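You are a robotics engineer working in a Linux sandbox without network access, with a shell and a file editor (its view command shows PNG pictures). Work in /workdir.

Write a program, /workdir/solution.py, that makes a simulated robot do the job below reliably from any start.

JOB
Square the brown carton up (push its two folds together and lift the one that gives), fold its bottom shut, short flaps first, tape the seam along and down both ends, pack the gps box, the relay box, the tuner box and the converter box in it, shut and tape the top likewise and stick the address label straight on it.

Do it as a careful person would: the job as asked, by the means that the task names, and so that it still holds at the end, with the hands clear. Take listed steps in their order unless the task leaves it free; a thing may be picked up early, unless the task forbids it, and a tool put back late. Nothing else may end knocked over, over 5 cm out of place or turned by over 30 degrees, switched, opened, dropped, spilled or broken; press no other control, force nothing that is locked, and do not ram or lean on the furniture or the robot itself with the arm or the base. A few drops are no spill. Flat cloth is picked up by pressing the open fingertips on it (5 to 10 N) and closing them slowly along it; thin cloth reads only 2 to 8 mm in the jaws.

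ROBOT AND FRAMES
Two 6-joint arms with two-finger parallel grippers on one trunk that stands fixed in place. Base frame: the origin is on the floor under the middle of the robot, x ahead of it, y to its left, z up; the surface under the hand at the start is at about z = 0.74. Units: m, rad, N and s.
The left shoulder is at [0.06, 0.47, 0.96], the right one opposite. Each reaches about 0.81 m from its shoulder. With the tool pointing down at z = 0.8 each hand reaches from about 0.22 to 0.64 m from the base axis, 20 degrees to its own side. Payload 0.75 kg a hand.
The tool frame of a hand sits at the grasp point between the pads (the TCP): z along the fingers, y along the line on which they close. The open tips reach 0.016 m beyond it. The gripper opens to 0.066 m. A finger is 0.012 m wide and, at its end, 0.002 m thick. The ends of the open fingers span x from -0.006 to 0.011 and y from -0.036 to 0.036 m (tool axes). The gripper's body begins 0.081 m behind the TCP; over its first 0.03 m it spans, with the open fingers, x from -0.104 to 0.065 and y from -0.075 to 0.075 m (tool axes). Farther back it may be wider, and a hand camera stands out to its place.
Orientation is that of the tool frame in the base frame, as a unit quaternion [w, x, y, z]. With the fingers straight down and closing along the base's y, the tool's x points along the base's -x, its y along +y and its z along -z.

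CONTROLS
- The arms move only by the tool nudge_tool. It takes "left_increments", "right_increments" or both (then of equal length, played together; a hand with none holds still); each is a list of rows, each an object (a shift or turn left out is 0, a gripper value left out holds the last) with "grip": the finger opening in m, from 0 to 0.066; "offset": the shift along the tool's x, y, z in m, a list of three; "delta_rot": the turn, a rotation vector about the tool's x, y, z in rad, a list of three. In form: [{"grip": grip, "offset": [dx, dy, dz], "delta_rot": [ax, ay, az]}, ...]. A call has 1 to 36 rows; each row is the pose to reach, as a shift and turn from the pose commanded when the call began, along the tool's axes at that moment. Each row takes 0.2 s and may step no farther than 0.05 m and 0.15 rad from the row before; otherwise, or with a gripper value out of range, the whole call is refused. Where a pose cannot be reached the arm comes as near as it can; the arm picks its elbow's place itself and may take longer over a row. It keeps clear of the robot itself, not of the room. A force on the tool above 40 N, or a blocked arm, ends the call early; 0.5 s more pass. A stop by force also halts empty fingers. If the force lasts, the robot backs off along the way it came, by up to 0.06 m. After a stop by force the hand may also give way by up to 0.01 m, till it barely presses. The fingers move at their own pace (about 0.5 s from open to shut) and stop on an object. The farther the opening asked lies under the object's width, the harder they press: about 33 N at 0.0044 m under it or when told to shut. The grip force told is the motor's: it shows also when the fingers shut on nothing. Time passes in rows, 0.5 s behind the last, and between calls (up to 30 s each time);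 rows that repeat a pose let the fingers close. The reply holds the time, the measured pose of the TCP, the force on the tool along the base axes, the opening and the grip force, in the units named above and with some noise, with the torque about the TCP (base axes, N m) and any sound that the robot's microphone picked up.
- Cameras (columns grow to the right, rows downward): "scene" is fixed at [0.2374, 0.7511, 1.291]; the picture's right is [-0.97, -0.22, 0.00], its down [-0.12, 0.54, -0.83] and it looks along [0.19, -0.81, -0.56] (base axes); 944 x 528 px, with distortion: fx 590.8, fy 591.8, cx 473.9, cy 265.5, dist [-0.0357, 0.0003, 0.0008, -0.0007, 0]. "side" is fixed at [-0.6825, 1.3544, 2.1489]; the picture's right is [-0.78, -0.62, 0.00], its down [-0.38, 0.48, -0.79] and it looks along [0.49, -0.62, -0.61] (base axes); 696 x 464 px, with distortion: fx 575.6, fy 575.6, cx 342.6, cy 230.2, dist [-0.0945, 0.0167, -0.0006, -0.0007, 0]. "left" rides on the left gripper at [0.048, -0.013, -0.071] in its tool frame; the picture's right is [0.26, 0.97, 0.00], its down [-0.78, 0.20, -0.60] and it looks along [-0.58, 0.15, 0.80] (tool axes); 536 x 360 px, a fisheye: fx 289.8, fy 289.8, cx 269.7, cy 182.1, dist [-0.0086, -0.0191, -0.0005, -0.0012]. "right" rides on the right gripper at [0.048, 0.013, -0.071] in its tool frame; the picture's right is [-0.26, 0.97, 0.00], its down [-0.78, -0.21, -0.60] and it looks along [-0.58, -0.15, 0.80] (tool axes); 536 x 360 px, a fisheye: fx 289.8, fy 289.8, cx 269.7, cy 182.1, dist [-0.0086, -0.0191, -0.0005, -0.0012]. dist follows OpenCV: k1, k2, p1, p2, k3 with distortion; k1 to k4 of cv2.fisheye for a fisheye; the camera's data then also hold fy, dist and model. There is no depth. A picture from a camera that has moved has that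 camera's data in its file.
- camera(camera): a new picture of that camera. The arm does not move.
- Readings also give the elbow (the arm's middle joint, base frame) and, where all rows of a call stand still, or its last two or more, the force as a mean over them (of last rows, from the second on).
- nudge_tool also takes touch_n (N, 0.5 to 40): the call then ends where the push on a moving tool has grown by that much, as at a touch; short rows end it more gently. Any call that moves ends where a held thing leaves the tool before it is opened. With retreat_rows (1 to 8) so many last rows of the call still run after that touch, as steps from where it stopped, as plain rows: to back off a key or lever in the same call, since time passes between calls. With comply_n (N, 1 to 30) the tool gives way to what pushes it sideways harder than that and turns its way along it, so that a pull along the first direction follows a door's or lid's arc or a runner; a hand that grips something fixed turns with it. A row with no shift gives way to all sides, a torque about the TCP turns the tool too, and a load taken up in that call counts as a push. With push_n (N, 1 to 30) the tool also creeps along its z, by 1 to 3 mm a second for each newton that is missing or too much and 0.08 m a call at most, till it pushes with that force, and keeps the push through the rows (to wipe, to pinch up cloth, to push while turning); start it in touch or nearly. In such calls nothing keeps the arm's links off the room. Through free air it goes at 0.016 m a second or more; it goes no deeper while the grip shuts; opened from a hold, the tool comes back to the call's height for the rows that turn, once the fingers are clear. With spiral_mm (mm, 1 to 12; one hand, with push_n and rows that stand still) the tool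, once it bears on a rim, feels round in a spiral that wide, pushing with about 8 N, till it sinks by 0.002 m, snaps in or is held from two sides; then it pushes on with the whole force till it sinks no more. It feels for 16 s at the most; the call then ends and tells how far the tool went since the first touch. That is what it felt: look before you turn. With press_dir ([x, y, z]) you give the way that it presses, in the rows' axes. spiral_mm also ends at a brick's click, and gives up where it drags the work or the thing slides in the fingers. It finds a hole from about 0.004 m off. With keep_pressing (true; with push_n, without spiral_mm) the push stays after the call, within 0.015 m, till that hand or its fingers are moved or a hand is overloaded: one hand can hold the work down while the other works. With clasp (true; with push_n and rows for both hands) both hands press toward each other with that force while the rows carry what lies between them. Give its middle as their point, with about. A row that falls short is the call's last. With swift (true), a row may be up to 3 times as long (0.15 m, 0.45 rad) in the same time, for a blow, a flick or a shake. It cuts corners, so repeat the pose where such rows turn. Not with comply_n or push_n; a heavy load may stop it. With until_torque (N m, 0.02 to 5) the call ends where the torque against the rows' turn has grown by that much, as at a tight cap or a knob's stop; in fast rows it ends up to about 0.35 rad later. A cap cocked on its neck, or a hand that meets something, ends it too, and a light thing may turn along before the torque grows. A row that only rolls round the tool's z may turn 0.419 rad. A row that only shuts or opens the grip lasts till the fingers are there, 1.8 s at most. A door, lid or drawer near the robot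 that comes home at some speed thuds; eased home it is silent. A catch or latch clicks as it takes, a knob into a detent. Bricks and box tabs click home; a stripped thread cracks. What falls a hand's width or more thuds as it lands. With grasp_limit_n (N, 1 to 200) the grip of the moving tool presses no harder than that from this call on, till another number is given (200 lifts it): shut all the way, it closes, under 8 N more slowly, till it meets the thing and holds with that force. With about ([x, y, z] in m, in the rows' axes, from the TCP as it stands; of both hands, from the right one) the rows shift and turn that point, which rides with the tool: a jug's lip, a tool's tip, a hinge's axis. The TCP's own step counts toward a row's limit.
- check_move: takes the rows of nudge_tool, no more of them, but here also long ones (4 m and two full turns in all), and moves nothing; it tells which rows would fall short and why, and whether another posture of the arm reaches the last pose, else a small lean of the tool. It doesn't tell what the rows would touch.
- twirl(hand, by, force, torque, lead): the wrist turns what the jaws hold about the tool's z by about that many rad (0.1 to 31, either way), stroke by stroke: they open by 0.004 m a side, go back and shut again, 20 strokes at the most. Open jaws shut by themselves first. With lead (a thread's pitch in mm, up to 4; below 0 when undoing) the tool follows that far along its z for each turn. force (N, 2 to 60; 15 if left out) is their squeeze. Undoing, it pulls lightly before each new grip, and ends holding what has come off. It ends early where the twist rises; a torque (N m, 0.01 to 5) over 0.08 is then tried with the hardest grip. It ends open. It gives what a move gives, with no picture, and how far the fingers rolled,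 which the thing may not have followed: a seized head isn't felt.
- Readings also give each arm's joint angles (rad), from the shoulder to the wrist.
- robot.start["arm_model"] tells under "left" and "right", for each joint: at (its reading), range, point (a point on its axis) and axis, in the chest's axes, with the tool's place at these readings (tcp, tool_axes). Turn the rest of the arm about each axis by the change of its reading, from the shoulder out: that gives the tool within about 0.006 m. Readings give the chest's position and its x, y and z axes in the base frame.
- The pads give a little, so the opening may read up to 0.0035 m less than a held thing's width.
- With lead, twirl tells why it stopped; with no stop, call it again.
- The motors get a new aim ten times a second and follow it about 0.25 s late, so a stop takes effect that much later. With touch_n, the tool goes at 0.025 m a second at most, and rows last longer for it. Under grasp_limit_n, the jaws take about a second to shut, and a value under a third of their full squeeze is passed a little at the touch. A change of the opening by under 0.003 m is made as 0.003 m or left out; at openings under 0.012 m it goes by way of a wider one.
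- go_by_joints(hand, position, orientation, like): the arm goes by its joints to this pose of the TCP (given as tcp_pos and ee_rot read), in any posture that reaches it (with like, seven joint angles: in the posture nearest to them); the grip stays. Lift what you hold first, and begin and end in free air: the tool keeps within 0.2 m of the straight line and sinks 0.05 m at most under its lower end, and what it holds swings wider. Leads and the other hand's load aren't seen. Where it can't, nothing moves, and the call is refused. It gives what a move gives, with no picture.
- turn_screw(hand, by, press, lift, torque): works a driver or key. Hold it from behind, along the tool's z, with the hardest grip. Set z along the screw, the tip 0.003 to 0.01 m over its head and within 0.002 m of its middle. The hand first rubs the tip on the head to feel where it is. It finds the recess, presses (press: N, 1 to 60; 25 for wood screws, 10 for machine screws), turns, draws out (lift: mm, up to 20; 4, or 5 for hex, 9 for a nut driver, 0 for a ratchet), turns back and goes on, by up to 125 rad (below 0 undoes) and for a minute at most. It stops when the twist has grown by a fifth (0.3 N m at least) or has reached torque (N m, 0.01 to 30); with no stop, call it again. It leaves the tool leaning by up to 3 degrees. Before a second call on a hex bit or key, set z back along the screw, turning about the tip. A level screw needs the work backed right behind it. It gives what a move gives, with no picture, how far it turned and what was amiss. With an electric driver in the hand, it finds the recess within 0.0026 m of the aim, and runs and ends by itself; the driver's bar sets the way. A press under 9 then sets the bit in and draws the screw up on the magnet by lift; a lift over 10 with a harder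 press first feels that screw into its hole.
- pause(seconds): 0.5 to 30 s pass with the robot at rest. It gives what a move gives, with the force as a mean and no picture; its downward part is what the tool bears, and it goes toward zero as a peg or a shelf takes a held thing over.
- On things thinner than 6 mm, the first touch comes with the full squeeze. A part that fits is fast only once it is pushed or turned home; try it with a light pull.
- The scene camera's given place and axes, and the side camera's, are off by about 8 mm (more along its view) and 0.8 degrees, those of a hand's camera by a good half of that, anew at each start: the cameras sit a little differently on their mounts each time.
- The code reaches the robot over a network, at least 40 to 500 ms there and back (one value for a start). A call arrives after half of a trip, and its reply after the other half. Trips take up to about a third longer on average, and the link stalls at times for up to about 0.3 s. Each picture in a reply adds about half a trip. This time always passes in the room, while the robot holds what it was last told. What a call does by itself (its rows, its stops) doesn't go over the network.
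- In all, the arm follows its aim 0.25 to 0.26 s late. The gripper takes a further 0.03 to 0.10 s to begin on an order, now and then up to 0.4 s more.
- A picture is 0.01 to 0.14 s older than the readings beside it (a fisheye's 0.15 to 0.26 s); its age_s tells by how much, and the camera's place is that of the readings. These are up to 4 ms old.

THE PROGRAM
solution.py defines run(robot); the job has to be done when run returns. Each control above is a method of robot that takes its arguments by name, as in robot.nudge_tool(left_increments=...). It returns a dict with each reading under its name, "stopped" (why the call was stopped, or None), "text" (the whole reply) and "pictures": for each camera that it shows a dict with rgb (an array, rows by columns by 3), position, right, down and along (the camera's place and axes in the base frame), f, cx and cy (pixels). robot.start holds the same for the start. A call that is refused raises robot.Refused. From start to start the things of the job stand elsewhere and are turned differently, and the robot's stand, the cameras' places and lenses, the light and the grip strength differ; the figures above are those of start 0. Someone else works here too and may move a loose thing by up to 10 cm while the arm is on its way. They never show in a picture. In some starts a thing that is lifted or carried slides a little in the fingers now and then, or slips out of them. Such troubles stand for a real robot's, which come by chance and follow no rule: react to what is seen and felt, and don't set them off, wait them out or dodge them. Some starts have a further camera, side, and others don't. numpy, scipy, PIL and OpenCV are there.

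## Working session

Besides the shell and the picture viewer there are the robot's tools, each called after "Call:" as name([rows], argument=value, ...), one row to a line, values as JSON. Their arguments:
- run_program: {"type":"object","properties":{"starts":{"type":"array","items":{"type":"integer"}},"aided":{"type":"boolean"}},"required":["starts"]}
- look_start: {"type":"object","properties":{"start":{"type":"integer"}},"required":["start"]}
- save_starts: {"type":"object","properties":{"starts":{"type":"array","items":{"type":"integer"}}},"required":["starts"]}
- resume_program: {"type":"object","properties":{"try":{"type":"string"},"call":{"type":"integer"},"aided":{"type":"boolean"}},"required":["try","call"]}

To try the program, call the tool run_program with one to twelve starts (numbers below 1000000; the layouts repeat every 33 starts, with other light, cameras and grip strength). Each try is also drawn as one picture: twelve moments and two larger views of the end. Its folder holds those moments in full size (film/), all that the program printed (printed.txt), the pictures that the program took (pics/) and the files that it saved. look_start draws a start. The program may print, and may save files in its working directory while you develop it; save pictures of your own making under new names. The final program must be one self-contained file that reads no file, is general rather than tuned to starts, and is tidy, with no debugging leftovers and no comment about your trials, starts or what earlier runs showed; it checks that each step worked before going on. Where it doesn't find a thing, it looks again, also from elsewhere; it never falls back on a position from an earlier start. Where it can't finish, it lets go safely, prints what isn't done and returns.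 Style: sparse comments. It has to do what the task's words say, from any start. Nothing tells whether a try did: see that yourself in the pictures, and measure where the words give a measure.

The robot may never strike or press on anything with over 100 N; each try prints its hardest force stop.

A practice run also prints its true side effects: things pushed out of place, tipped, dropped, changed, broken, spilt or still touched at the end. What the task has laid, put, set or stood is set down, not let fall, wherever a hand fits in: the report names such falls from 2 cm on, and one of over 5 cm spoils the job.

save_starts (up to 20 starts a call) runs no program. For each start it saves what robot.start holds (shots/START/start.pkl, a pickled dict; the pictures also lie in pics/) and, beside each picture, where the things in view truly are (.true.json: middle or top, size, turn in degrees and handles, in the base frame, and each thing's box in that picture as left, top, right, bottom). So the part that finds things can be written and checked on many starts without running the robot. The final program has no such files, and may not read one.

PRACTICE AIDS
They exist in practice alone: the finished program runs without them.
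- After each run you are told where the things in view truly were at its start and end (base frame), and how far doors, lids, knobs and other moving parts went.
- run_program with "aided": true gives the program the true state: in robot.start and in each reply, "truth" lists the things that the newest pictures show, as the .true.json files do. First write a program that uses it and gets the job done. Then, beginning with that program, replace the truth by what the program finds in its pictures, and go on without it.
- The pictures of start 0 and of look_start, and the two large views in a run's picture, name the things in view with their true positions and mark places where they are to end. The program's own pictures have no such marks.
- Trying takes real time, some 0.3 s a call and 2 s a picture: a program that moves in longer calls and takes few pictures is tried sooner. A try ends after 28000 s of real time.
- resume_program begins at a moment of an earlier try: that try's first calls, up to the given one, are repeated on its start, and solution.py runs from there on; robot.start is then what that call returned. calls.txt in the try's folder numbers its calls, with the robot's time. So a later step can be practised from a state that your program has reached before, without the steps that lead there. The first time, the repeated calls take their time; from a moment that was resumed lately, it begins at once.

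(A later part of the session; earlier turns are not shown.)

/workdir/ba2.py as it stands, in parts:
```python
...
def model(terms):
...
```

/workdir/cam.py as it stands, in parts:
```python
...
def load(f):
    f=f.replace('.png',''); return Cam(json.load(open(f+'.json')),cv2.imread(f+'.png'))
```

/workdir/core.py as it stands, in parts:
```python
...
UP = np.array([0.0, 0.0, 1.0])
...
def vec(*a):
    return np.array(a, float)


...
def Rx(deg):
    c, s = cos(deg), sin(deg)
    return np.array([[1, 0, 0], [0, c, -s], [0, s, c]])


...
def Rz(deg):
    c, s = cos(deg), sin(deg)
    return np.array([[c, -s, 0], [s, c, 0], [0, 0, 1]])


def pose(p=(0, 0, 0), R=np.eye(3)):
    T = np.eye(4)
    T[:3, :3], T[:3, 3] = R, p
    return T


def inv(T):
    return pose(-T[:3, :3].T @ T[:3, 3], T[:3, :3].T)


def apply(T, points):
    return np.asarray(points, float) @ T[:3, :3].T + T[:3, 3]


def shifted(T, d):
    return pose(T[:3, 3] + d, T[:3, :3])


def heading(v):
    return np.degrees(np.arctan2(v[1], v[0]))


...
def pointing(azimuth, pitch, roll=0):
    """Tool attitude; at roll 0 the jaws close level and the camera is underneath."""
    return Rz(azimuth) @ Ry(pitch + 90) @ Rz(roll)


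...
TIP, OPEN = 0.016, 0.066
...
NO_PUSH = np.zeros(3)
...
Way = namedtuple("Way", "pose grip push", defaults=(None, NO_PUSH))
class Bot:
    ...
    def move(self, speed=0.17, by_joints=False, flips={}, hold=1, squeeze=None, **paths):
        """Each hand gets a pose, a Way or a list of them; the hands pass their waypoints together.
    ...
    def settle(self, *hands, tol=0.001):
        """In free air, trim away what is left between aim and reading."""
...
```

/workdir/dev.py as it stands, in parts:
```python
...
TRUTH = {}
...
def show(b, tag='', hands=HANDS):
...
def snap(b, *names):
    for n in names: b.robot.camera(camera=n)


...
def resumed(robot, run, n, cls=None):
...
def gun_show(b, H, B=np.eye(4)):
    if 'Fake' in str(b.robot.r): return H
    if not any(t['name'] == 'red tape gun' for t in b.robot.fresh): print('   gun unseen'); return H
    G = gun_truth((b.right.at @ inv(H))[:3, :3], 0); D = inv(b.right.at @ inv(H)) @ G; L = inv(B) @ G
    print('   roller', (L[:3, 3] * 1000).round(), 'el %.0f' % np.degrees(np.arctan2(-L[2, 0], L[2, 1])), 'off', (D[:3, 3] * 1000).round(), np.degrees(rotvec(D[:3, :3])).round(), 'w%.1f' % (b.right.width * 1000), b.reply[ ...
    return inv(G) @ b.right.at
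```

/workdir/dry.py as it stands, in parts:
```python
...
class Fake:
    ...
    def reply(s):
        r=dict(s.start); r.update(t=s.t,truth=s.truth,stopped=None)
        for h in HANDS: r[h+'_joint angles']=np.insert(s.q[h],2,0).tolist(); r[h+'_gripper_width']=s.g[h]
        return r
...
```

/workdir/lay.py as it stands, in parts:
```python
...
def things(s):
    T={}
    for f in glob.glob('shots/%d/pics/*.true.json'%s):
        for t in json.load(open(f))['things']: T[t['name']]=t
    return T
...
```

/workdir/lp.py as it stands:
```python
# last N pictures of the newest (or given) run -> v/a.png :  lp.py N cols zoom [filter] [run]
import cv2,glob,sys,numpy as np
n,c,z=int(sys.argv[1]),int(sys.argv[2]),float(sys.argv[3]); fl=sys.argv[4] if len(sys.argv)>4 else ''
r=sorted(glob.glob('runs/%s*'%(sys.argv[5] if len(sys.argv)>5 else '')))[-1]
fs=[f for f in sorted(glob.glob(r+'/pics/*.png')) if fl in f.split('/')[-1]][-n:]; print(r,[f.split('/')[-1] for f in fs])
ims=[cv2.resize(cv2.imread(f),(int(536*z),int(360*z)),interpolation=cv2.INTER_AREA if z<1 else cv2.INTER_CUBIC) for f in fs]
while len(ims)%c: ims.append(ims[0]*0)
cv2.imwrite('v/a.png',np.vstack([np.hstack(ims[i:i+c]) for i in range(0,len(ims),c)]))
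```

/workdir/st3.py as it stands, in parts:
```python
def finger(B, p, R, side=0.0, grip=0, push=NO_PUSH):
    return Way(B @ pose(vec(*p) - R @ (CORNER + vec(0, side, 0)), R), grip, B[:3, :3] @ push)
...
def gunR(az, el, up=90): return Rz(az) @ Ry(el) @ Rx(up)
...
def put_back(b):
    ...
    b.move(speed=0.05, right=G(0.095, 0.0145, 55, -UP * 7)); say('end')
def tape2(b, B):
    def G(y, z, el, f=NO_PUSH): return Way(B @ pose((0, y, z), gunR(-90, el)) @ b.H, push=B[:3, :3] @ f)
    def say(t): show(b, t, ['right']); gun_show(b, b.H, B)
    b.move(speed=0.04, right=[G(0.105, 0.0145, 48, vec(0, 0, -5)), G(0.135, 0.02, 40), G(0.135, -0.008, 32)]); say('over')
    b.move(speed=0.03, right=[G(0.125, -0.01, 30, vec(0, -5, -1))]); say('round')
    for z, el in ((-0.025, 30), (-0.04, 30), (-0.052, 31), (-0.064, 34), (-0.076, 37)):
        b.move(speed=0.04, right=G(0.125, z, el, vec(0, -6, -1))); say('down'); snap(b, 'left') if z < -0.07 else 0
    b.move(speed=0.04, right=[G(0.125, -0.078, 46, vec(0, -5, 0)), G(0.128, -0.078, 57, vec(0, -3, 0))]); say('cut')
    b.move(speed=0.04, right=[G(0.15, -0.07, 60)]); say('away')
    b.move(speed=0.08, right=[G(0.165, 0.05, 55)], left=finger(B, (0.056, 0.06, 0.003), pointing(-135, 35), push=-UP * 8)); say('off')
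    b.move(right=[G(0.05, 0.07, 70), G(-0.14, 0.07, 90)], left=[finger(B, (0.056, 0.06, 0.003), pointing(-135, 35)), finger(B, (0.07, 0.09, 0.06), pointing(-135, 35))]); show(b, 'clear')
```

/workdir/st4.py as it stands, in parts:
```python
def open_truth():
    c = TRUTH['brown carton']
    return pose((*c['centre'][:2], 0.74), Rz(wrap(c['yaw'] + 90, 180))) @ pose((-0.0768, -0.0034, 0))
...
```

Call:
run_program(starts=[34], aided=true)

```text
start 34: the program ran to its end; ended at 29 s after 19 calls; force stops 0; side effects: pc label is still touched; picture: runs/110_start34/film.png
truly, at the start (base frame, m): brown carton middle [0.462, 0.041, 0.742], turned -86.0 degrees; gps box middle [0.508, 0.296, 0.76], turned 106.0 degrees; brown carton inside top [0.418, 0.038, 0.818], turned -86.0 degrees; relay box middle [0.475, 0.381, 0.757], turned 106.0 degrees; tuner box middle [0.39, 0.26, 0.756], turned 106.0 degrees; converter box middle [0.358, 0.347, 0.762], turned 106.0 degrees; address label middle [0.334, -0.519, 0.815], turned -104.0 degrees; brown carton back bottom flap middle [0.385, -0.115, 0.751], turned to 0.0 degrees (shut 90.0, open 0.0); brown carton front bottom flap middle [0.373, 0.034, 0.742], turned to 0.0 degrees (shut 90.0, open 0.0); brown carton left bottom flap middle [0.375, 0.07, 0.748], turned to 0.0 degrees (shut 90.0, open 0.0); brown carton right bottom flap middle [0.392, -0.15, 0.744], turned to -0.0 degrees (shut 90.0, open 0.0); black order tray middle [0.43, 0.321, 0.747], turned 106.0 degrees; brown carton back wall middle [0.474, -0.108, 0.751], turned to 178.0 degrees (shut 90.0, open 0.0); brown carton left wall middle [0.459, 0.076, 0.748], turned to 2.0 degrees (shut 90.0, open 0.0); brown carton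 left top flap middle [0.544, 0.083, 0.748], turned to 0.0 degrees (shut 90.0, open 0.0); brown carton back top flap middle [0.562, -0.101, 0.751], turned to 0.0 degrees (shut 90.0, open 0.0)
truly, at the end (base frame, m): brown carton middle [0.462, 0.041, 0.742], turned -86.0 degrees; gps box middle [0.508, 0.296, 0.76], turned 106.0 degrees; brown carton inside top [0.418, 0.038, 0.818], turned -86.0 degrees; relay box middle [0.475, 0.381, 0.757], turned 106.0 degrees; tuner box middle [0.39, 0.26, 0.756], turned 106.0 degrees; converter box middle [0.358, 0.347, 0.762], turned 106.0 degrees; address label middle [0.334, -0.51, 0.873], turned -107.0 degrees; label feeder middle [0.359, -0.525, 0.777], turned -104.0 degrees; brown carton back bottom flap middle [0.385, -0.115, 0.751], turned to 0.0 degrees (shut 90.0, open 0.0); brown carton front bottom flap middle [0.373, 0.034, 0.742], turned to 0.0 degrees (shut 90.0, open 0.0); brown carton left bottom flap middle [0.375, 0.07, 0.748], turned to 0.0 degrees (shut 90.0, open 0.0); brown carton back wall middle [0.474, -0.108, 0.751], turned to 178.0 degrees (shut 90.0, open 0.0); red tape gun middle [0.431, -0.304, 0.769], turned -2.0 degrees; brown carton left wall middle [0.459, 0.076, 0.748], turned to 2.0 degrees (shut 90.0, open 0.0); brown carton back top flap middle [0.562, -0.101, 0.751], turned to 0.0 degrees (shut 90.0, open 0.0); folded teal t-shirt middle [0.593, -0.511, 0.771], turned -89.0 degrees
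truly, parts that move: brown carton back bottom flap turns from 90 (shut) to 0 (open) degrees: 0 at the start, 0 to 0 on the way, 0 at the end; brown carton front bottom flap turns from 90 (shut) to 0 (open) degrees: 0 at the start, 0 to 0 on the way, 0 at the end; brown carton left bottom flap turns from 90 (shut) to 0 (open) degrees: 0 at the start, 0 to 0 on the way, 0 at the end; brown carton right bottom flap turns from 90 (shut) to 0 (open) degrees: -0 at the start, -0 to -0 on the way, -0 at the end; brown carton back wall turns from 90 (shut) to 0 (open) degrees: 178 at the start, 178 to 178 on the way, 178 at the end; brown carton left wall turns from 90 (shut) to 0 (open) degrees: 2 at the start, 2 to 2 on the way, 2 at the end; brown carton left top flap turns from 90 (shut) to 0 (open) degrees: 0 at the start, 0 to 0 on the way, 0 at the end; brown carton back top flap turns from 90 (shut) to 0 (open) degrees: 0 at the start, 0 to 0 on the way, 0 at the end
   label before [ 334. -519.  815.] -104.0 0 [0.076, 0.114, 0.0] [0.814, 0.816]
before [9 t17] l0,-1,2 F1,-1,1 r0,0,0 F2,1,1 | lw=2 462,41,742 y-86 t0
   label in [ 334. -519.  815.] -104.0 0 [0.076, 0.114, 0.0] [0.814, 0.816]
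in [12 t19] l0,-1,2 F0,-1,1 r0,0,0 F3,3,-3 |
   label shut [ 334. -520.  822.] -104.0 0 [0.076, 0.114, 0.0] [0.815, 0.828]
shut [14 t26] l0,-1,3 F-1,0,2 r1,1,-2 F1,2,-1 |
0.0009
   label up [ 335. -520.  831.] -105.0 19 [0.076, 0.114, 0.0] [0.815, 0.847]
up [16 t28] l0,-1,4 F0,0,1 r0,1,0 F2,1,-3 |
   label up [ 334. -510.  873.] -107.0 40 [0.076, 0.114, 0.0] [0.84, 0.906]
up2 [19 t29] l0,-1,4 F-1,0,0 r1,2,0 F-1,0,-4 |
```

```bash
cd /workdir && python3 lp.py 6 3 0.75
```

```text
runs/110_start34 ['011_right.png', '015_right.png', '018_right.png', '020_right.png', '022_right.png', '023_left.png']
```

View /workdir/v/a.png

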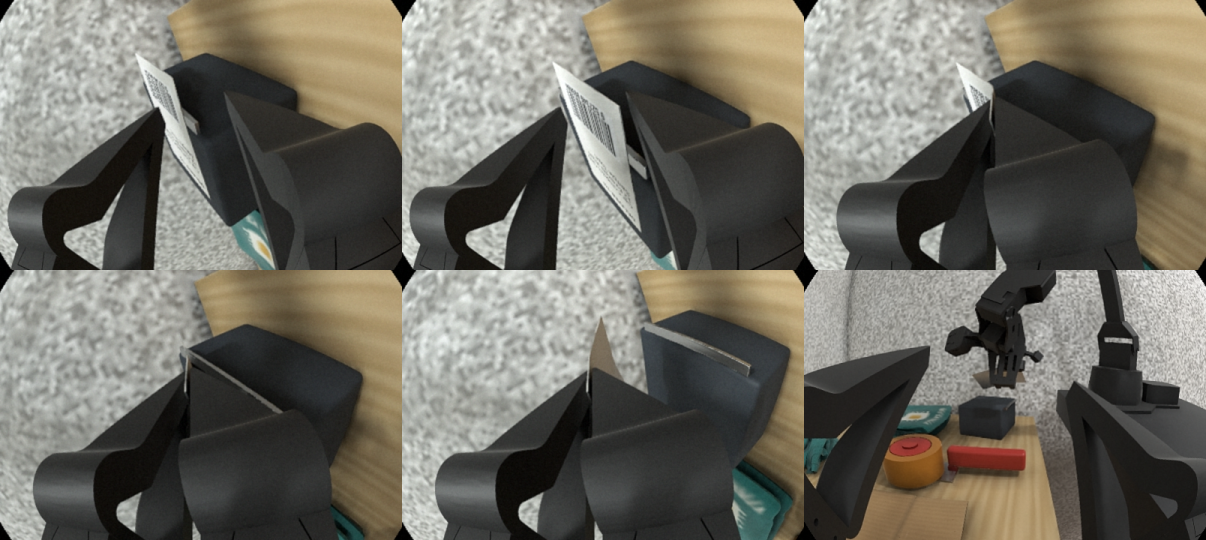

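```bash
cd /workdir && python3 - <<'E'
s=open('st3.py').read()
a=s.index("def tape2")
s=s[:a]+'''def heard(b, what): return str(b.reply.get('heard', '')).count(what)
def tape2(b, B):
    def G(y, z, el, f=NO_PUSH): return Way(B @ pose((0, y, z), gunR(-90, el)) @ b.H, push=B[:3, :3] @ f)
    def say(t): show(b, t, ['right']); gun_show(b, b.H, B)
    b.move(speed=0.04, right=[G(0.105, 0.0145, 48, vec(0, 0, -5)), G(0.135, 0.02, 40), G(0.135, -0.002, 32)])
    b.move(speed=0.03, right=[G(0.125, -0.002, 30, vec(0, -6, -1))]); say('round')
    for z in (-0.014, -0.026, -0.035):
        b.move(speed=0.02, right=G(0.125, z, 30, vec(0, -6, -1))); say('down')
    for el in (45, 52, 57, 62):
        b.move(speed=0.04, right=G(0.124, -0.04, el, vec(0, -1.5, 0)))
        if heard(b, 'snap'): break
    say('cut')
    b.move(speed=0.08, right=[G(0.15, -0.04, 50), G(0.165, 0.05, 55)], left=finger(B, (0.056, 0.06, 0.003), pointing(-135, 35), push=-UP * 8))
    b.move(right=[G(0.05, 0.07, 70), G(-0.14, 0.07, 90)], left=[finger(B, (0.056, 0.06, 0.003), pointing(-135, 35)), finger(B, (0.07, 0.09, 0.06), pointing(-135, 35))]); show(b, 'clear')
'''
open('st3.py','w').write(s)
E
cat > st5.py <<'E'
def lab(t='', B=np.eye(4)):
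    l = TRUTH['address label']; print('   label', t, (apply(inv(B), l['centre']) * 1000).round(), 'yaw %.0f' % (l['yaw'] - heading(B[:3, 0])), l['tilt'], (vec(*l['foot_top_z']) - B[2, 3]) * 1000)
def label_hold(L, pitch):
    R = Rx(pitch) @ pointing(-85, 0, -90)
    return L @ pose(vec(-0.047, 0.018, 0) - R @ vec(0.0025, 0, TIP), R)
def take_label(b):
    l = TRUTH['address label']; L = pose(l['centre'], Rz(l['yaw'] + 90)); T = label_hold(L, 30)
    b.move(by_joints=True, right=Way(shifted(T, L[:3, 1] * 0.05 + UP * 0.1), 0.03))
    b.move(right=shifted(T, L[:3, 1] * 0.04)); b.settle('right')
    b.move(speed=0.05, right=T)
    b.move(hold=5, squeeze=200, right=Way(T, 0))
    b.move(speed=0.06, right=[shifted(T, UP * 0.04), shifted(T, UP * 0.12)]); lab('taken'); print(b.right.width)
def stick_label(b, B):
    L = B @ pose((0.034, 0, 0.0035), Rz(90))
    R = pointing(-90, 70, 180)
    b.move(by_joints=True, right=label_hold(shifted(L, UP * 0.1), 24), left=finger(B, (0.04, 0.12, 0.1), R)); b.settle('right'); lab('above', B); snap(b, 'left')
    b.move(speed=0.06, right=label_hold(shifted(L, UP * 0.035), 24)); lab('near', B)
    b.move(speed=0.03, right=label_hold(shifted(L, UP * 0.015), 24)); lab('lower', B)
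    b.move(speed=0.03, right=label_hold(shifted(L, UP * 0.004), 24)); lab('down', B); snap(b, 'left', 'right')
    b.move(left=finger(B, (0.04, 0.02, 0.03), R))
    b.move(speed=0.05, left=finger(B, (0.04, 0.02, 0.004), R, push=-UP * 8)); lab('pressed', B); show(b, 'pressed')
    b.move(hold=3, right=Way(shifted(b.right.goal, UP * 0.003), 0.008)); lab('open', B); snap(b, 'right')
    b.move(speed=0.04, right=shifted(b.right.goal, -B[:3, 0] * 0.05)); lab('out', B); snap(b, 'right', 'left')
    b.move(right=shifted(b.right.goal, -B[:3, 0] * 0.03 + UP * 0.06), left=finger(B, (0.04, 0.06, 0.1), R, grip=OPEN)); lab('free', B); snap(b, 'left'); show(b, 'free')
E
cat > e7.py <<'E'
@safe
def run(robot):
    b = resumed(robot, '098', 240)
    B = shifted(open_truth(), UP * 0.1025)
    tape2(b, B); put_back(b); take_label(b); stick_label(b, shifted(open_truth(), UP * 0.1025))
E
./mk st1.py st2.py st3.py st4.py st5.py e7.py; python3 dry.py 098 240 | cut -c1-150 | grep -v '\[[0-9]* t' | grep -v '  label'
```

```text
0.0
['410,run', '676,run', '663,stick_label', '282,move', '297,leg', '175,need'] <run_path>.Failed: the left hand cannot reach [0.367 0.081 0.954]
left moment 12.0@21 |q4|min 0.88@17 q3max 1.99@21 q5max 1.24@21
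right moment 13.7@0 |q4|min 0.46@21 q3max 2.99@37 q5max 2.21@4
```

```bash
cd /workdir && sed -i 's/R = pointing(-90, 70, 180)/R = pointing(-90, 50)/' st5.py && ./mk st1.py st2.py st3.py st4.py st5.py e7.py; Q="right 40 200" python3 dry.py 098 240 | cut -c1-150 | grep -v '\[[0-9]* t' | grep -v '  label'
```

```text
0.0
left moment 12.1@68 |q4|min 0.01@53 q3max 1.99@21 q5max 1.24@21
right moment 13.7@0 |q4|min 0.03@53 q3max 2.99@37 q5max 2.21@4
41 [ 0.36 -0.2   2.18  0.04  0.74 -0.11]
41 [ 0.45 -0.06  2.16 -0.16  1.01  0.25]
41 [ 0.54  0.08  2.13 -0.36  1.28  0.59]
41 [ 0.62  0.2   2.11 -0.55  1.54  0.91]
44 [ 0.64  0.53  2.15 -0.66  1.4   1.25]
51 [ 0.56  0.22  2.25 -0.71  1.51  1.1 ]
54 [ 0.58  0.12  2.2  -0.62  1.45  0.74]
54 [ 0.62  0.14  2.18 -0.49  1.21  0.4 ]
54 [ 0.65  0.16  2.16 -0.35  0.96  0.04]
54 [ 0.69  0.18  2.14 -0.21  0.7  -0.35]
54 [ 0.72  0.19  2.12 -0.1   0.49 -0.65]
54 [ 0.75  0.21  2.1   0.02  0.27 -0.96]
54 [ 0.78  0.23  2.08  0.14  0.05 -1.29]
54 [ 0.81  0.24  2.06  0.27 -0.19 -1.62]
62 [ 0.83  0.39  2.1   0.24 -0.5  -1.73]
```

Call:
resume_program(try="098_start34", call=240, aided=true)

```text
start 34: the program ran to its end; ended at 570 s after 42 calls; force stops 0; side effects: none; picture: runs/111_start34/film.png
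truly, at the start (base frame, m): brown carton middle [0.462, 0.041, 0.742], turned -86.0 degrees; gps box middle [0.508, 0.296, 0.76], turned 106.0 degrees; brown carton inside top [0.418, 0.038, 0.818], turned -86.0 degrees; relay box middle [0.475, 0.381, 0.757], turned 106.0 degrees; tuner box middle [0.39, 0.26, 0.756], turned 106.0 degrees; converter box middle [0.358, 0.347, 0.762], turned 106.0 degrees; address label middle [0.334, -0.519, 0.815], turned -104.0 degrees; brown carton back bottom flap middle [0.385, -0.115, 0.751], turned to 0.0 degrees (shut 90.0, open 0.0); brown carton front bottom flap middle [0.373, 0.034, 0.742], turned to 0.0 degrees (shut 90.0, open 0.0); brown carton left bottom flap middle [0.375, 0.07, 0.748], turned to 0.0 degrees (shut 90.0, open 0.0); brown carton right bottom flap middle [0.392, -0.15, 0.744], turned to -0.0 degrees (shut 90.0, open 0.0); black order tray middle [0.43, 0.321, 0.747], turned 106.0 degrees; brown carton back wall middle [0.474, -0.108, 0.751], turned to 178.0 degrees (shut 90.0, open 0.0); brown carton left wall middle [0.459, 0.076, 0.748], turned to 2.0 degrees (shut 90.0, open 0.0); brown carton left top flap middle [0.544, 0.083, 0.748], turned to 0.0 degrees (shut 90.0, open 0.0); brown carton back top flap middle [0.562, -0.101, 0.751], turned to 0.0 degrees (shut 90.0, open 0.0)
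truly, at the end (base frame, m): brown carton middle [0.477, 0.005, 0.792], turned -54.0 degrees; address label middle [0.439, -0.033, 0.845], turned 36.0 degrees; brown carton back top flap middle [0.387, -0.068, 0.843], turned to 90.1 degrees (shut 90.0, open 0.0); brown carton right top flap middle [0.459, -0.103, 0.839], turned to 90.0 degrees (shut 90.0, open 0.0); brown carton left top flap middle [0.374, 0.017, 0.839], turned to 90.2 degrees (shut 90.0, open 0.0); brown carton front top flap middle [0.446, -0.018, 0.843], turned to 90.3 degrees (shut 90.0, open 0.0); brown carton back wall middle [0.356, -0.091, 0.792], turned to 92.5 degrees (shut 90.0, open 0.0); brown carton right wall middle [0.483, -0.133, 0.792], turned to 87.5 degrees (shut 90.0, open 0.0); brown carton left wall middle [0.35, 0.047, 0.792], turned to 87.5 degrees (shut 90.0, open 0.0); brown carton back bottom flap middle [0.387, -0.068, 0.742], turned to 90.0 degrees (shut 90.0, open 0.0); brown carton front bottom flap middle [0.446, -0.018, 0.742], turned to 90.0 degrees (shut 90.0, open 0.0); red tape gun middle [0.428, -0.301, 0.769], turned -4.0 degrees; carton leaflet middle [0.74, 0.08, 0.873], turned -95.0 degrees; black order tray middle [0.43, 0.321, 0.747], turned 106.0 degrees; label feeder middle [0.36, -0.526, 0.777], turned -104.0 degrees
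truly, parts that move: brown carton back bottom flap turns from 90 (shut) to 0 (open) degrees: 0 at the start, 0 to 90 on the way, 90 at the end; brown carton front bottom flap turns from 90 (shut) to 0 (open) degrees: 0 at the start, 0 to 90 on the way, 90 at the end; brown carton left bottom flap turns from 90 (shut) to 0 (open) degrees: 0 at the start, 0 to 89.7 on the way, 89.7 at the end; brown carton right bottom flap turns from 90 (shut) to 0 (open) degrees: -0 at the start, -0 to -0 on the way, -0 at the end; brown carton back wall turns from 90 (shut) to 0 (open) degrees: 178 at the start, 92.5 to 178 on the way, 92.5 at the end; brown carton left wall turns from 90 (shut) to 0 (open) degrees: 2 at the start, 2 to 87.5 on the way, 87.5 at the end; brown carton left top flap turns from 90 (shut) to 0 (open) degrees: 0 at the start, 0 to 90.3 on the way, 90.2 at the end; brown carton back top flap turns from 90 (shut) to 0 (open) degrees: 0 at the start, 0 to 90.3 on the way, 90.1 at the end
EXTRA rip
round [242 t498] r-6,3,6 F-2,10,-5 | kbf=90 ktf=90 fbf=90 ftf=90 lbf=90 ltf=90 lw=88 473,-6,792 y-55 t90
   roller [ -9. 126. -12.] el 32 off [-4. -9.  9.] [ 0. -2. -2.] w22.2 [0.63, 0.53, 0.03]
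EXTRA rip
down [243 t499] r-6,3,5 F-3,2,-2 |
   roller [ -7. 126. -24.] el 32 off [ -4. -12.   7.] [ 0. -1. -3.] w22.2 [0.63, 0.55, -0.05]
down [244 t501] r-6,3,5 F-3,2,-1 |
   roller [ -9. 127. -37.] el 33 off [ -5. -12.   9.] [ 0. -2. -4.] w22.5 [0.59, 0.57, 0.06]
EXTRA rip
down [245 t502] r-6,5,6 F-4,-4,-2 |
   roller [ -9. 126. -48.] el 33 off [ -4. -14.   8.] [ 0. -1. -4.] w22.5 [0.6, 0.57, 0.03]
cut [249 t509] r-1,0,4 F1,7,-7 |
   roller [ -8. 134. -45.] el 65 off [ -4. -14.   7.] [ 0. -2. -4.] w22.5 [0.38, 0.16, -0.09]
EXTRA snap
clear [251 t516] l1,2,1 F5,-4,-2 r-1,1,2 F-1,-1,-5 |
above [252 t520] r0,1,0 F-4,1,-2 |
touch [253 t521] r-1,0,-1 F-3,0,-1 |
lying [254 t526] r0,0,0 F1,0,-1 |
free [257 t534] l2,0,-1 F2,-1,0 r4,0,2 F-1,-1,-3 |
   label taken [ 333. -510.  916.] yaw -104 39 [885. 947.]
0.0
   label above [30. -3. 87.] yaw 0 35 [ 57.5 115.5]
   label near [30. -1. 23.] yaw 0 29 [ 2.5 44.5]
   label lower [33. -1. 12.] yaw 0 12 [ 2.5 23.5]
   label down [32. -1.  7.] yaw 0 0 [ 1.5 13.5]
   label pressed [33. -1.  7.] yaw 0 0 [ 1.5 13.5]
pressed [275 t564] l1,-1,1 F-1,3,13 r3,1,2 F-2,-2,3 | rtf=90 478,2,792 y-54 t90
   label open [33. -2.  6.] yaw 0 0 [ 1.5 11.5]
   label out [33. -2.  2.] yaw 0 0 [1.5 3.5]
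   label free [33.  1.  2.] yaw 1 0 [1.5 3.5]
free [282 t570] l3,2,2 F4,-4,-1 r1,0,3 F2,3,-3 | 477,5,792 y-54 t90
```

```bash
cd /workdir && python3 lp.py 7 4 0.6
```

```text
runs/111_start34 ['323_left.png', '327_left.png', '328_right.png', '332_right.png', '334_right.png', '335_left.png', '338_left.png']
```

View /workdir/v/a.png

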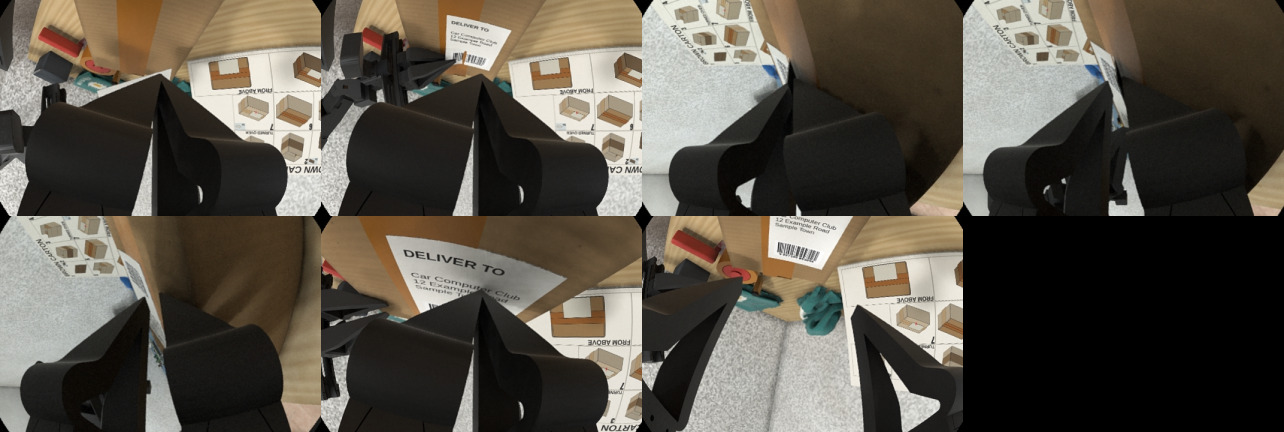

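```bash
cd /workdir
cat ba2.py ba3.py; cat ba0.py | head -40; cat e5.py 2>/dev/null | head -5; grep -l calib e*.py
```

```text
from ba1 import *
def frames(h,q):
    s=SIDE[h]; R=rz(s*q[0]); e=SH[h]+R@A(np.sin(q[1]+PH),0,np.cos(q[1]+PH))*L1
    R3=R@ry(q[1]+q[2]-np.pi/2); w=e+R3[:,0]*L2; R4=R3@rx(s*q[3]); R5=R4@ry(q[4]); R6=R5@rx(s*q[5])
    return [(SH[h],np.eye(3)),(SH[h],R),(e,R@ry(q[1])),(w,R3),(w,R4),(w,R5),(w+R5[:,0]*L3,R6)]
def grav(h,q):
    F=frames(h,q); Jm=jac(h,q); e,w,p=F[2][0],F[3][0],F[6][0]
    o=[SH[h],SH[h],e,w,w,w]; ms=[(0.8,SH[h]*.3+e*.7,1),(0.75,(e+w)/2,2),(0.1,w,4),(0.6,w*0.45+p*0.55,5)]
    return A(*[sum(np.cross(c-o[j],A(0,0,-9.81*m))@Jm[3:,j] for m,c,l in ms if l>=j) for j in range(6)])
G=np.array([grav(d[0],Q[i]) for i,d in enumerate(D)])
FR=[frames(d[0],Q[i]) for i,d in enumerate(D)]
DQ=np.sign(Q-np.roll(Q,1,0))
def model(terms):
    sig=[]; 
    S={'off':[.05]*6,'cam':[.005]*3+[.01]*3,'grav':[.005]*6,'lash':[.005]*6,'gain':[.01]*6,'harm':[.01]*12,'geo':([.001]*3+[.003]*3)*6,'base':[.002]*3+[.005]*3,'dir':[.003]*6,'shift':[.01]*3,'len':[.002]*2,'f':[.01]}
    n=sum(len(S[t]) for t in terms)
    def pose(x):
        X=x.reshape(2,n); P=[];R=[]
        for i,d in enumerate(D):
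            v=X[Hn[i]]; k=0; T={}
            for t in terms: T[t]=v[k:k+len(S[t])]; k+=len(S[t])
            dq=T['off']+T.get('grav',0)*G[i]+T.get('lash',0)*np.tanh(G[i]/0.1)+T.get('gain',0)*(Q[i]-A(.6,.3,1.6,0,1.2,0))+T.get('dir',0)*DQ[i]
            if 'harm' in T: dq=dq+T['harm'][:6]*np.sin(Q[i])+T['harm'][6:]*np.cos(Q[i])
            p,M=fk(d[0],Q[i]+dq)
            p=p+T.get('shift',0)
            if 'len' in T: p=p+T['len'][0]*unit(FR[i][2][0]-FR[i][1][0])+T['len'][1]*unit(FR[i][3][0]-FR[i][2][0])
            g=T.get('geo',T.get('base',np.zeros(0))).reshape(-1,6)
            for (o,F),gg in zip(FR[i],g):
                w=F@gg[3:]; p=p+F@gg[:3]+np.cross(w,p-o); M=rv(w)@M
            P.append(p+M@(TR[i].T@(P0[i]-TP[i])+T['cam'][:3])); R.append(M@rv(T['cam'][3:])@TR[i].T@R0[i])
        return np.array(P),np.array(R)
    print(terms,end=' ')
    x,s=fit(pose,np.tile(np.concatenate([S[t] for t in terms]),2),it=(8,3,1,0.7,0.7)); X=x.reshape(2,n); s=s.reshape(2,n); k=0
    for t in terms:
        m=len(S[t]); print('   ',t,(X[0,k:k+m]*1000).round(1),(X[1,k:k+m]*1000).round(1),'+-',(s[0,k:k+m]*1000).round(1)) if t!='geo' else 0; k+=m
    P,R=pose(x); pickle.dump((P,R,X),open(sys.argv[1]+"/model.pkl","wb")); Pf,Rf,sf=pickle.load(open(sys.argv[1]+'/free.pkl','rb'))
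    a,b=P-P.mean(0),Pf-Pf.mean(0); W=Rot.align_vectors(a,b)[0].as_matrix(); sc=np.sqrt((a*a).sum()/(b*b).sum())
    print('    vs free: pos mm',np.median(np.linalg.norm(a-sc*b@W.T,axis=1))*1000,'rot deg',np.median([np.degrees(np.linalg.norm(logR(R[i].T@W@Rf[i]))) for i in range(N)]))
for t in sys.argv[2:]: model(['off','cam']+[k for k in t.split(',') if k])
import pickle,sys
from cam import *
o=[]
for s in (0,34,68):
    D=pickle.load(open('runs/026_start%d/calib.pkl'%s,'rb')); P,R,X=pickle.load(open('runs/026_start%d/model.pkl'%s,'rb'))
    T={t['name']:t for d in D for t in d[3]}
    c=A(*T['brown carton']['centre']); ax=A(*T['brown carton front top flap']['axis']); 
    v=A(*T['brown carton back wall']['centre'])-A(*T['brown carton left wall']['centre']); v[2]=0; v=unit(v); u=np.cross([0,0,1],v)
    print(s,c,v)
    row=[]
    for h in ('left','right'):
        S=[]
        for i,d in enumerate(D):
            if d[0]!=h: continue
            C=Cam(d[2],d[2]['rgb'][...,::-1].copy()); C.p=P[i]; C.R=R[i]
            im=C.rect(A(c[0],c[1],0.7505)-v*0.15-u*0.15,v,u,0.45,0.3,0.0005).astype(float); im[im.max(2)<50]=np.nan; S.append(im)
        m=np.nan_to_num(np.nanmedian(S,0)).astype(np.uint8)
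        for a in (-0.11,0.04,0.26):
            for b in (-0.1255,-0.0505,0.0505,0.1255): cv2.drawMarker(m,(int((a+0.15)/0.0005),int((b+0.15)/0.0005)),(0,255,0),cv2.MARKER_CROSS,12,1)
        row.append(m)
    o.append(np.hstack(row))
cv2.imwrite('v/a.png',np.vstack(o))
import pickle,sys,time
from cam import *
from scipy.optimize import least_squares
import scipy.sparse as sp
D=pickle.load(open(sys.argv[1]+'/calib.pkl','rb'))
mask={}
for h in ('left','right'):
    I=np.array([cv2.cvtColor(d[2]['rgb'],cv2.COLOR_RGB2GRAY) for d in D if d[0]==h],float)
    m=(np.percentile(I,85,axis=0)>105).astype(np.uint8); m=cv2.morphologyEx(m,cv2.MORPH_OPEN,np.ones((5,5)))
    mask[h]=cv2.erode(m,np.ones((9,9)))*255
cv2.imwrite('v/a.png',np.hstack([mask['left'],mask['right']]))
sift=cv2.SIFT_create(2500,contrastThreshold=0.015)
F=[]
for h,r,p,t,q in D:
    g=cv2.cvtColor(p['rgb'],cv2.COLOR_RGB2GRAY); k,d=sift.detectAndCompute(g,mask[h]); c=Cam(p)
    uv=np.array([x.pt for x in k]); d=np.sqrt(d/d.sum(1,keepdims=True)); F.append((c,uv,d,c.ray(uv)))
print([len(f[1]) for f in F])
M={}; t0=time.time()
for i in range(len(F)):
    for j in range(i):
        S=F[i][2]@F[j][2].T; a=S.argmax(1); s1=S[np.arange(len(a)),a]; mut=S.argmax(0)[a]==np.arange(len(a)); S[np.arange(len(a)),a]=0; s2=S.max(1)
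        ok=np.where(mut&((1-s1)<0.7*(1-s2)))[0]
        u,v=F[i][3][ok],F[j][3][a[ok]]; b=unit(F[i][0].p-F[j][0].p)
        e=np.abs(np.cross(u,v)@b); ok=ok[e<0.15]
        if len(ok)<15: continue
        u,v=F[i][3][ok]@F[i][0].R,F[j][3][a[ok]]@F[j][0].R
        E,inl=cv2.findEssentialMat(u[:,:2]/u[:,2:],v[:,:2]/v[:,2:],np.eye(3),cv2.RANSAC,0.999,0.005)
        ok=ok[inl.ravel()>0]
        if len(ok)>=15: M[i,j]=np.c_[ok,a[ok]]
print(len(M),sum(map(len,M.values())),time.time()-t0)
print([sum(len(m) for k,m in M.items() if i in k) for i in range(len(F))])
pickle.dump(([(d[0],d[1],{k:v for k,v in d[2].items() if k!='rgb'},d[4]) for d in D],[f[1] for f in F],M),open(sys.argv[1]+'/match.pkl','wb'))
CORNER = vec(0.0105, 0, TIP)
def edge(p, R): return pose(p - R @ CORNER, R)
def cp(T): return apply(T, CORNER)
def cz(a): return cp(a.at)[2]
def creep(b, h, z):
e3.py
```

```bash
cd /workdir && cat ba1.py e3.py | cut -c1-260; cat insp.py | head -20; cat lay.py; python3 - <<'E'
import pickle,numpy as np
np.set_printoptions(precision=1,suppress=True,linewidth=200)
for s in (0,34,68):
    P,R,X=pickle.load(open('runs/026_start%d/model.pkl'%s,'rb')); print(s); print(X*1000)
E
```

```text
import pickle,sys,time
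from cam import *
np.set_printoptions(precision=2)
D,UV,M=pickle.load(open(sys.argv[1]+'/match.pkl','rb'))
C=[Cam(d[2]) for d in D]; N=len(D)
rng=np.random.default_rng(0)
I,J,U,V=[],[],[],[]
for (i,j),m in M.items():
    m=m[rng.permutation(len(m))[:40]]
    I+=[i]*len(m); J+=[j]*len(m); U.append(C[i].ray(UV[i][m[:,0]])@C[i].R); V.append(C[j].ray(UV[j][m[:,1]])@C[j].R)
I,J,U,V=np.array(I),np.array(J),np.vstack(U),np.vstack(V)
def epi(P,R):
    u=np.einsum('nij,nj->ni',R[I],U); v=np.einsum('nij,nj->ni',R[J],V); b=P[I]-P[J]
    return np.einsum('ni,ni->n',np.cross(u,v),b)/np.sqrt((np.cross(u,b)**2).sum(1)+(np.cross(v,b)**2).sum(1))*290
def fit(pose,sig,it=(12,8,4,2,1,1,0.7,0.7,0.7,0.7)):
    x=np.zeros(len(sig))
    for c in it:
        r=epi(*pose(x*sig)); w=1/(1+(r/c)**2)
        Jm=np.column_stack([(epi(*pose((x+1e-3*e)*sig))-r)/1e-3 for e in np.eye(len(x))])
        H=Jm.T@(Jm*w[:,None])/c**2*0.2+np.eye(len(x)); x-=np.linalg.solve(H,Jm.T@(w*r)/c**2*0.2+x)
    r=epi(*pose(x*sig)); print('median',round(np.median(np.abs(r)),3),'<1px',round((np.abs(r)<1).mean(),3))
    return x*sig,np.sqrt(np.diag(np.linalg.inv(H)))*sig
P0=np.array([c.p for c in C]); R0=np.array([c.R for c in C])
TP=np.array([d[1][d[0]+'_tcp_pos'] for d in D]); TR=np.array([q2R(d[1][d[0]+'_ee_rot']) for d in D])
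Q=np.array([ik(d[0],TP[i],TR[i]) for i,d in enumerate(D)]); Hn=np.array([d[0]=='right' for d in D],int)
JA=np.array([jac(d[0],Q[i]) for i,d in enumerate(D)])
def rots(w): return Rot.from_rotvec(w).as_matrix()
if __name__=='__main__':
    print('raw',np.median(np.abs(epi(P0,R0))))
    def free(x): x=x.reshape(N,6); return P0+x[:,:3],rots(x[:,3:])@R0
    x,s=fit(free,np.tile([.01]*3+[.06]*3,N)); x=x.reshape(N,6); s=s.reshape(N,6)
    P,R=free(x); pickle.dump((P,R,s),open(sys.argv[1]+'/free.pkl','wb'))
    for i in range(N):
        dR=rv(x[i,3:]); dt=P[i]+dR@(TP[i]-P0[i])-TP[i]
        if len(sys.argv)>2: print(D[i][0][0],Q[i],'dTCP',(dt*1000).round(1),'rot tool',np.degrees(TR[i].T@x[i,3:]).round(1),'dq',np.degrees(np.linalg.solve(JA[i],np.r_[dt,x[i,3:]])).round(1))
def poses(h,n,seed):
    rng=np.random.default_rng(seed); s=SIDE[h]; out=[]
    while len(out)<n:
        frm=A(rng.uniform(0.25,0.55),-s*rng.uniform(-0.05,0.4),rng.uniform(0.98,1.15))
        tgt=A(rng.uniform(0.35,0.7),rng.uniform(-0.2,0.2),0.76)
        a=unit(tgt-frm)
        M=frame(a,y=np.cross(a,[0.01,0,1]))@Rz(rng.uniform(0,360))@frame(CAMA[h],y=A(0,1,0)).T
        p=frm-M@CAMP[h]; q=ik(h,p,M)
        if margin(q)>0.12 and p[2]>0.93 and abs(q[3])<2.2 and 0.22<p[0]<0.55 and -s*p[1]>-0.08 and fk(h,q,1)[3][2]>0.93: out.append(q)
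    o=[out.pop()]
    while out:
        i=int(np.argmin([np.abs(q-o[-1]).max() for q in out])); o.append(out.pop(i))
    return o
def j7(q): return [float(v) for v in (q[0],q[1],0,q[2],q[3],q[4],q[5])]
@safe
def run(robot):
    import pickle
    b=Bot(robot); D=[]
    park={h:(A(0.30,-SIDE[h]*0.47,1.05),DOWN) for h in HANDS}
    b.move(**park)
    for h in HANDS:
        for q in poses(h,22,1 if h=='left' else 2):
            p,R=fk(h,q)
            try: r=robot.go_by_joints(hand=h,position=p.tolist(),orientation=R2q(R),like=j7(q))
            except robot.Refused as e: print('refused',e); continue
            r=robot.pause(seconds=0.5)
            c=robot.camera(camera=h)
            D.append((h,{k:v for k,v in r.items() if k not in('text','pictures')},c['pictures'][h],c.get('truth'),q))
        p,R=park[h]; robot.go_by_joints(hand=h,position=p.tolist(),orientation=R2q(R),like=j7(ik(h,p,R)))
    print(r['t'])
    pickle.dump(D,open('calib.pkl','wb'))
def inspect(b, B):
    eye = {h: apply(B, (0.06 * s, s * 0.25, 0.1)) for h, s in (('left', 1), ('right', -1))}
    b.move(left=Way(shifted(b.left.goal, vec(-0.03, 0.06, 0.06)), OPEN))
    b.move(by_joints=True, **{h: Way(lookat(b.arm[h], eye[h], apply(B, (0, s * 0.11, 0.0))), OPEN) for h, s in (('left', 1), ('right', -1))})
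    snap(b, 'left', 'right')
@safe
def run(robot):
    b = resumed(robot, '098', 254)
    inspect(b, shifted(open_truth(), UP * 0.1025))
import json,glob
from kin import *
def things(s):
    T={}
    for f in glob.glob('shots/%d/pics/*.true.json'%s):
        for t in json.load(open(f))['things']: T[t['name']]=t
    return T
if __name__=='__main__':
  for s in range(33):
    T=things(s); o='%2d '%s
    for n in ['brown carton','red tape gun','label feeder','black order tray','carton leaflet']:
        t=T.get(n); o+=' | '+('%.3f %.3f %4.0f'%(t['centre'][0],t['centre'][1],t['yaw']) if t else '-')
    print(o)
  print(list(things(0)))
  for n in ['red tape gun','label feeder','carton leaflet']: print(things(0)[n])
0
[[ 17.3  -5.6   2.  -32.3  10.1   5.7   2.8  -0.7   1.4  -8.1  -6.2  -0.7  -1.3   0.   -1.    0.    0.   -0.7  -2.6  -2.    0. ]
 [-15.8  -4.   -1.9  33.7  62.2 -33.9   2.4   2.1  -7.8  -3.   -6.6  -1.8   1.3  -0.    0.9   0.    0.2  -1.6   1.9  -1.7   0. ]]
34
[[  1.8   0.4  -1.8  15.  -17.1  32.8  -0.8   3.8   2.1   1.7  -5.1  -2.5  -0.   -0.8   0.6   0.    0.   -0.1  -2.2  -1.6   0. ]
 [ -1.7  -2.5   1.2 -12.8   7.8  40.7   0.9   4.2   0.9   2.4  -4.7   1.    0.1   0.8  -0.6   0.    0.   -0.7   0.9   0.9   0. ]]
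68
[[  5.5   1.6  -4.  -35.1  10.  -52.7   1.2  -0.5  -3.   -9.    0.5   2.7   0.   -1.9   0.1   0.   -0.2   0.1   2.    0.8   0. ]
 [  6.7   2.  -11.3 -12.2   1.1 -23.4   1.2  -1.5  -4.6  -1.5  -6.3  -0.4  -0.    1.9  -0.    0.    0.1   0.2  -1.2  -1.1   0. ]]
```

```bash
cd /workdir && python3 - <<'E'
import cv2,numpy as np,lay
ims=[cv2.resize(cv2.imread('shots/%d/pics/000_right.png'%s)[:230],(322,138),interpolation=cv2.INTER_AREA) for s in range(32)]
cv2.imwrite('v/a.png',np.vstack([np.hstack(ims[i:i+4]) for i in range(0,32,4)]))
print(set(lay.things(s)['brown carton']['centre'][2] for s in range(33)))
import pickle
for s in (0,5,9,14,20,27):
    S=pickle.load(open('shots/%d/start.pkl'%s,'rb')); p=S['pictures']['right']; print(s,S['left_tcp_pos'],S['right_tcp_pos'],S['chest position'],p['f'],p['rgb'].shape,p['dist'])
E
```

```text
{0.742}
0 [0.3767, 0.1801, 1.0009] [0.2828, -0.0536, 1.0303] [-0.0, 0.0001, 0.9599] 289.8 (360, 536, 3) [-0.0086 -0.0191 -0.0005 -0.0012]
5 [0.3891, 0.3723, 1.0514] [0.2867, -0.0302, 1.0723] [0.0001, -0.0, 0.9599] 289.8 (360, 536, 3) [-0.0086 -0.0191 -0.0005 -0.0012]
9 [0.3106, 0.1683, 1.0459] [0.3337, -0.1141, 1.0428] [0.0001, 0.0, 0.96] 289.8 (360, 536, 3) [-0.0086 -0.0191 -0.0005 -0.0012]
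14 [0.4151, 0.3222, 1.0712] [0.3376, -0.0994, 0.9979] [0.0, 0.0001, 0.9601] 289.8 (360, 536, 3) [-0.0086 -0.0191 -0.0005 -0.0012]
20 [0.3706, 0.3134, 1.0638] [0.281, -0.0642, 1.043] [-0.0001, -0.0, 0.96] 289.8 (360, 536, 3) [-0.0086 -0.0191 -0.0005 -0.0012]
27 [0.3942, 0.3078, 0.9816] [0.2879, -0.0159, 1.0655] [-0.0001, -0.0001, 0.9599] 289.8 (360, 536, 3) [-0.0086 -0.0191 -0.0005 -0.0012]
```

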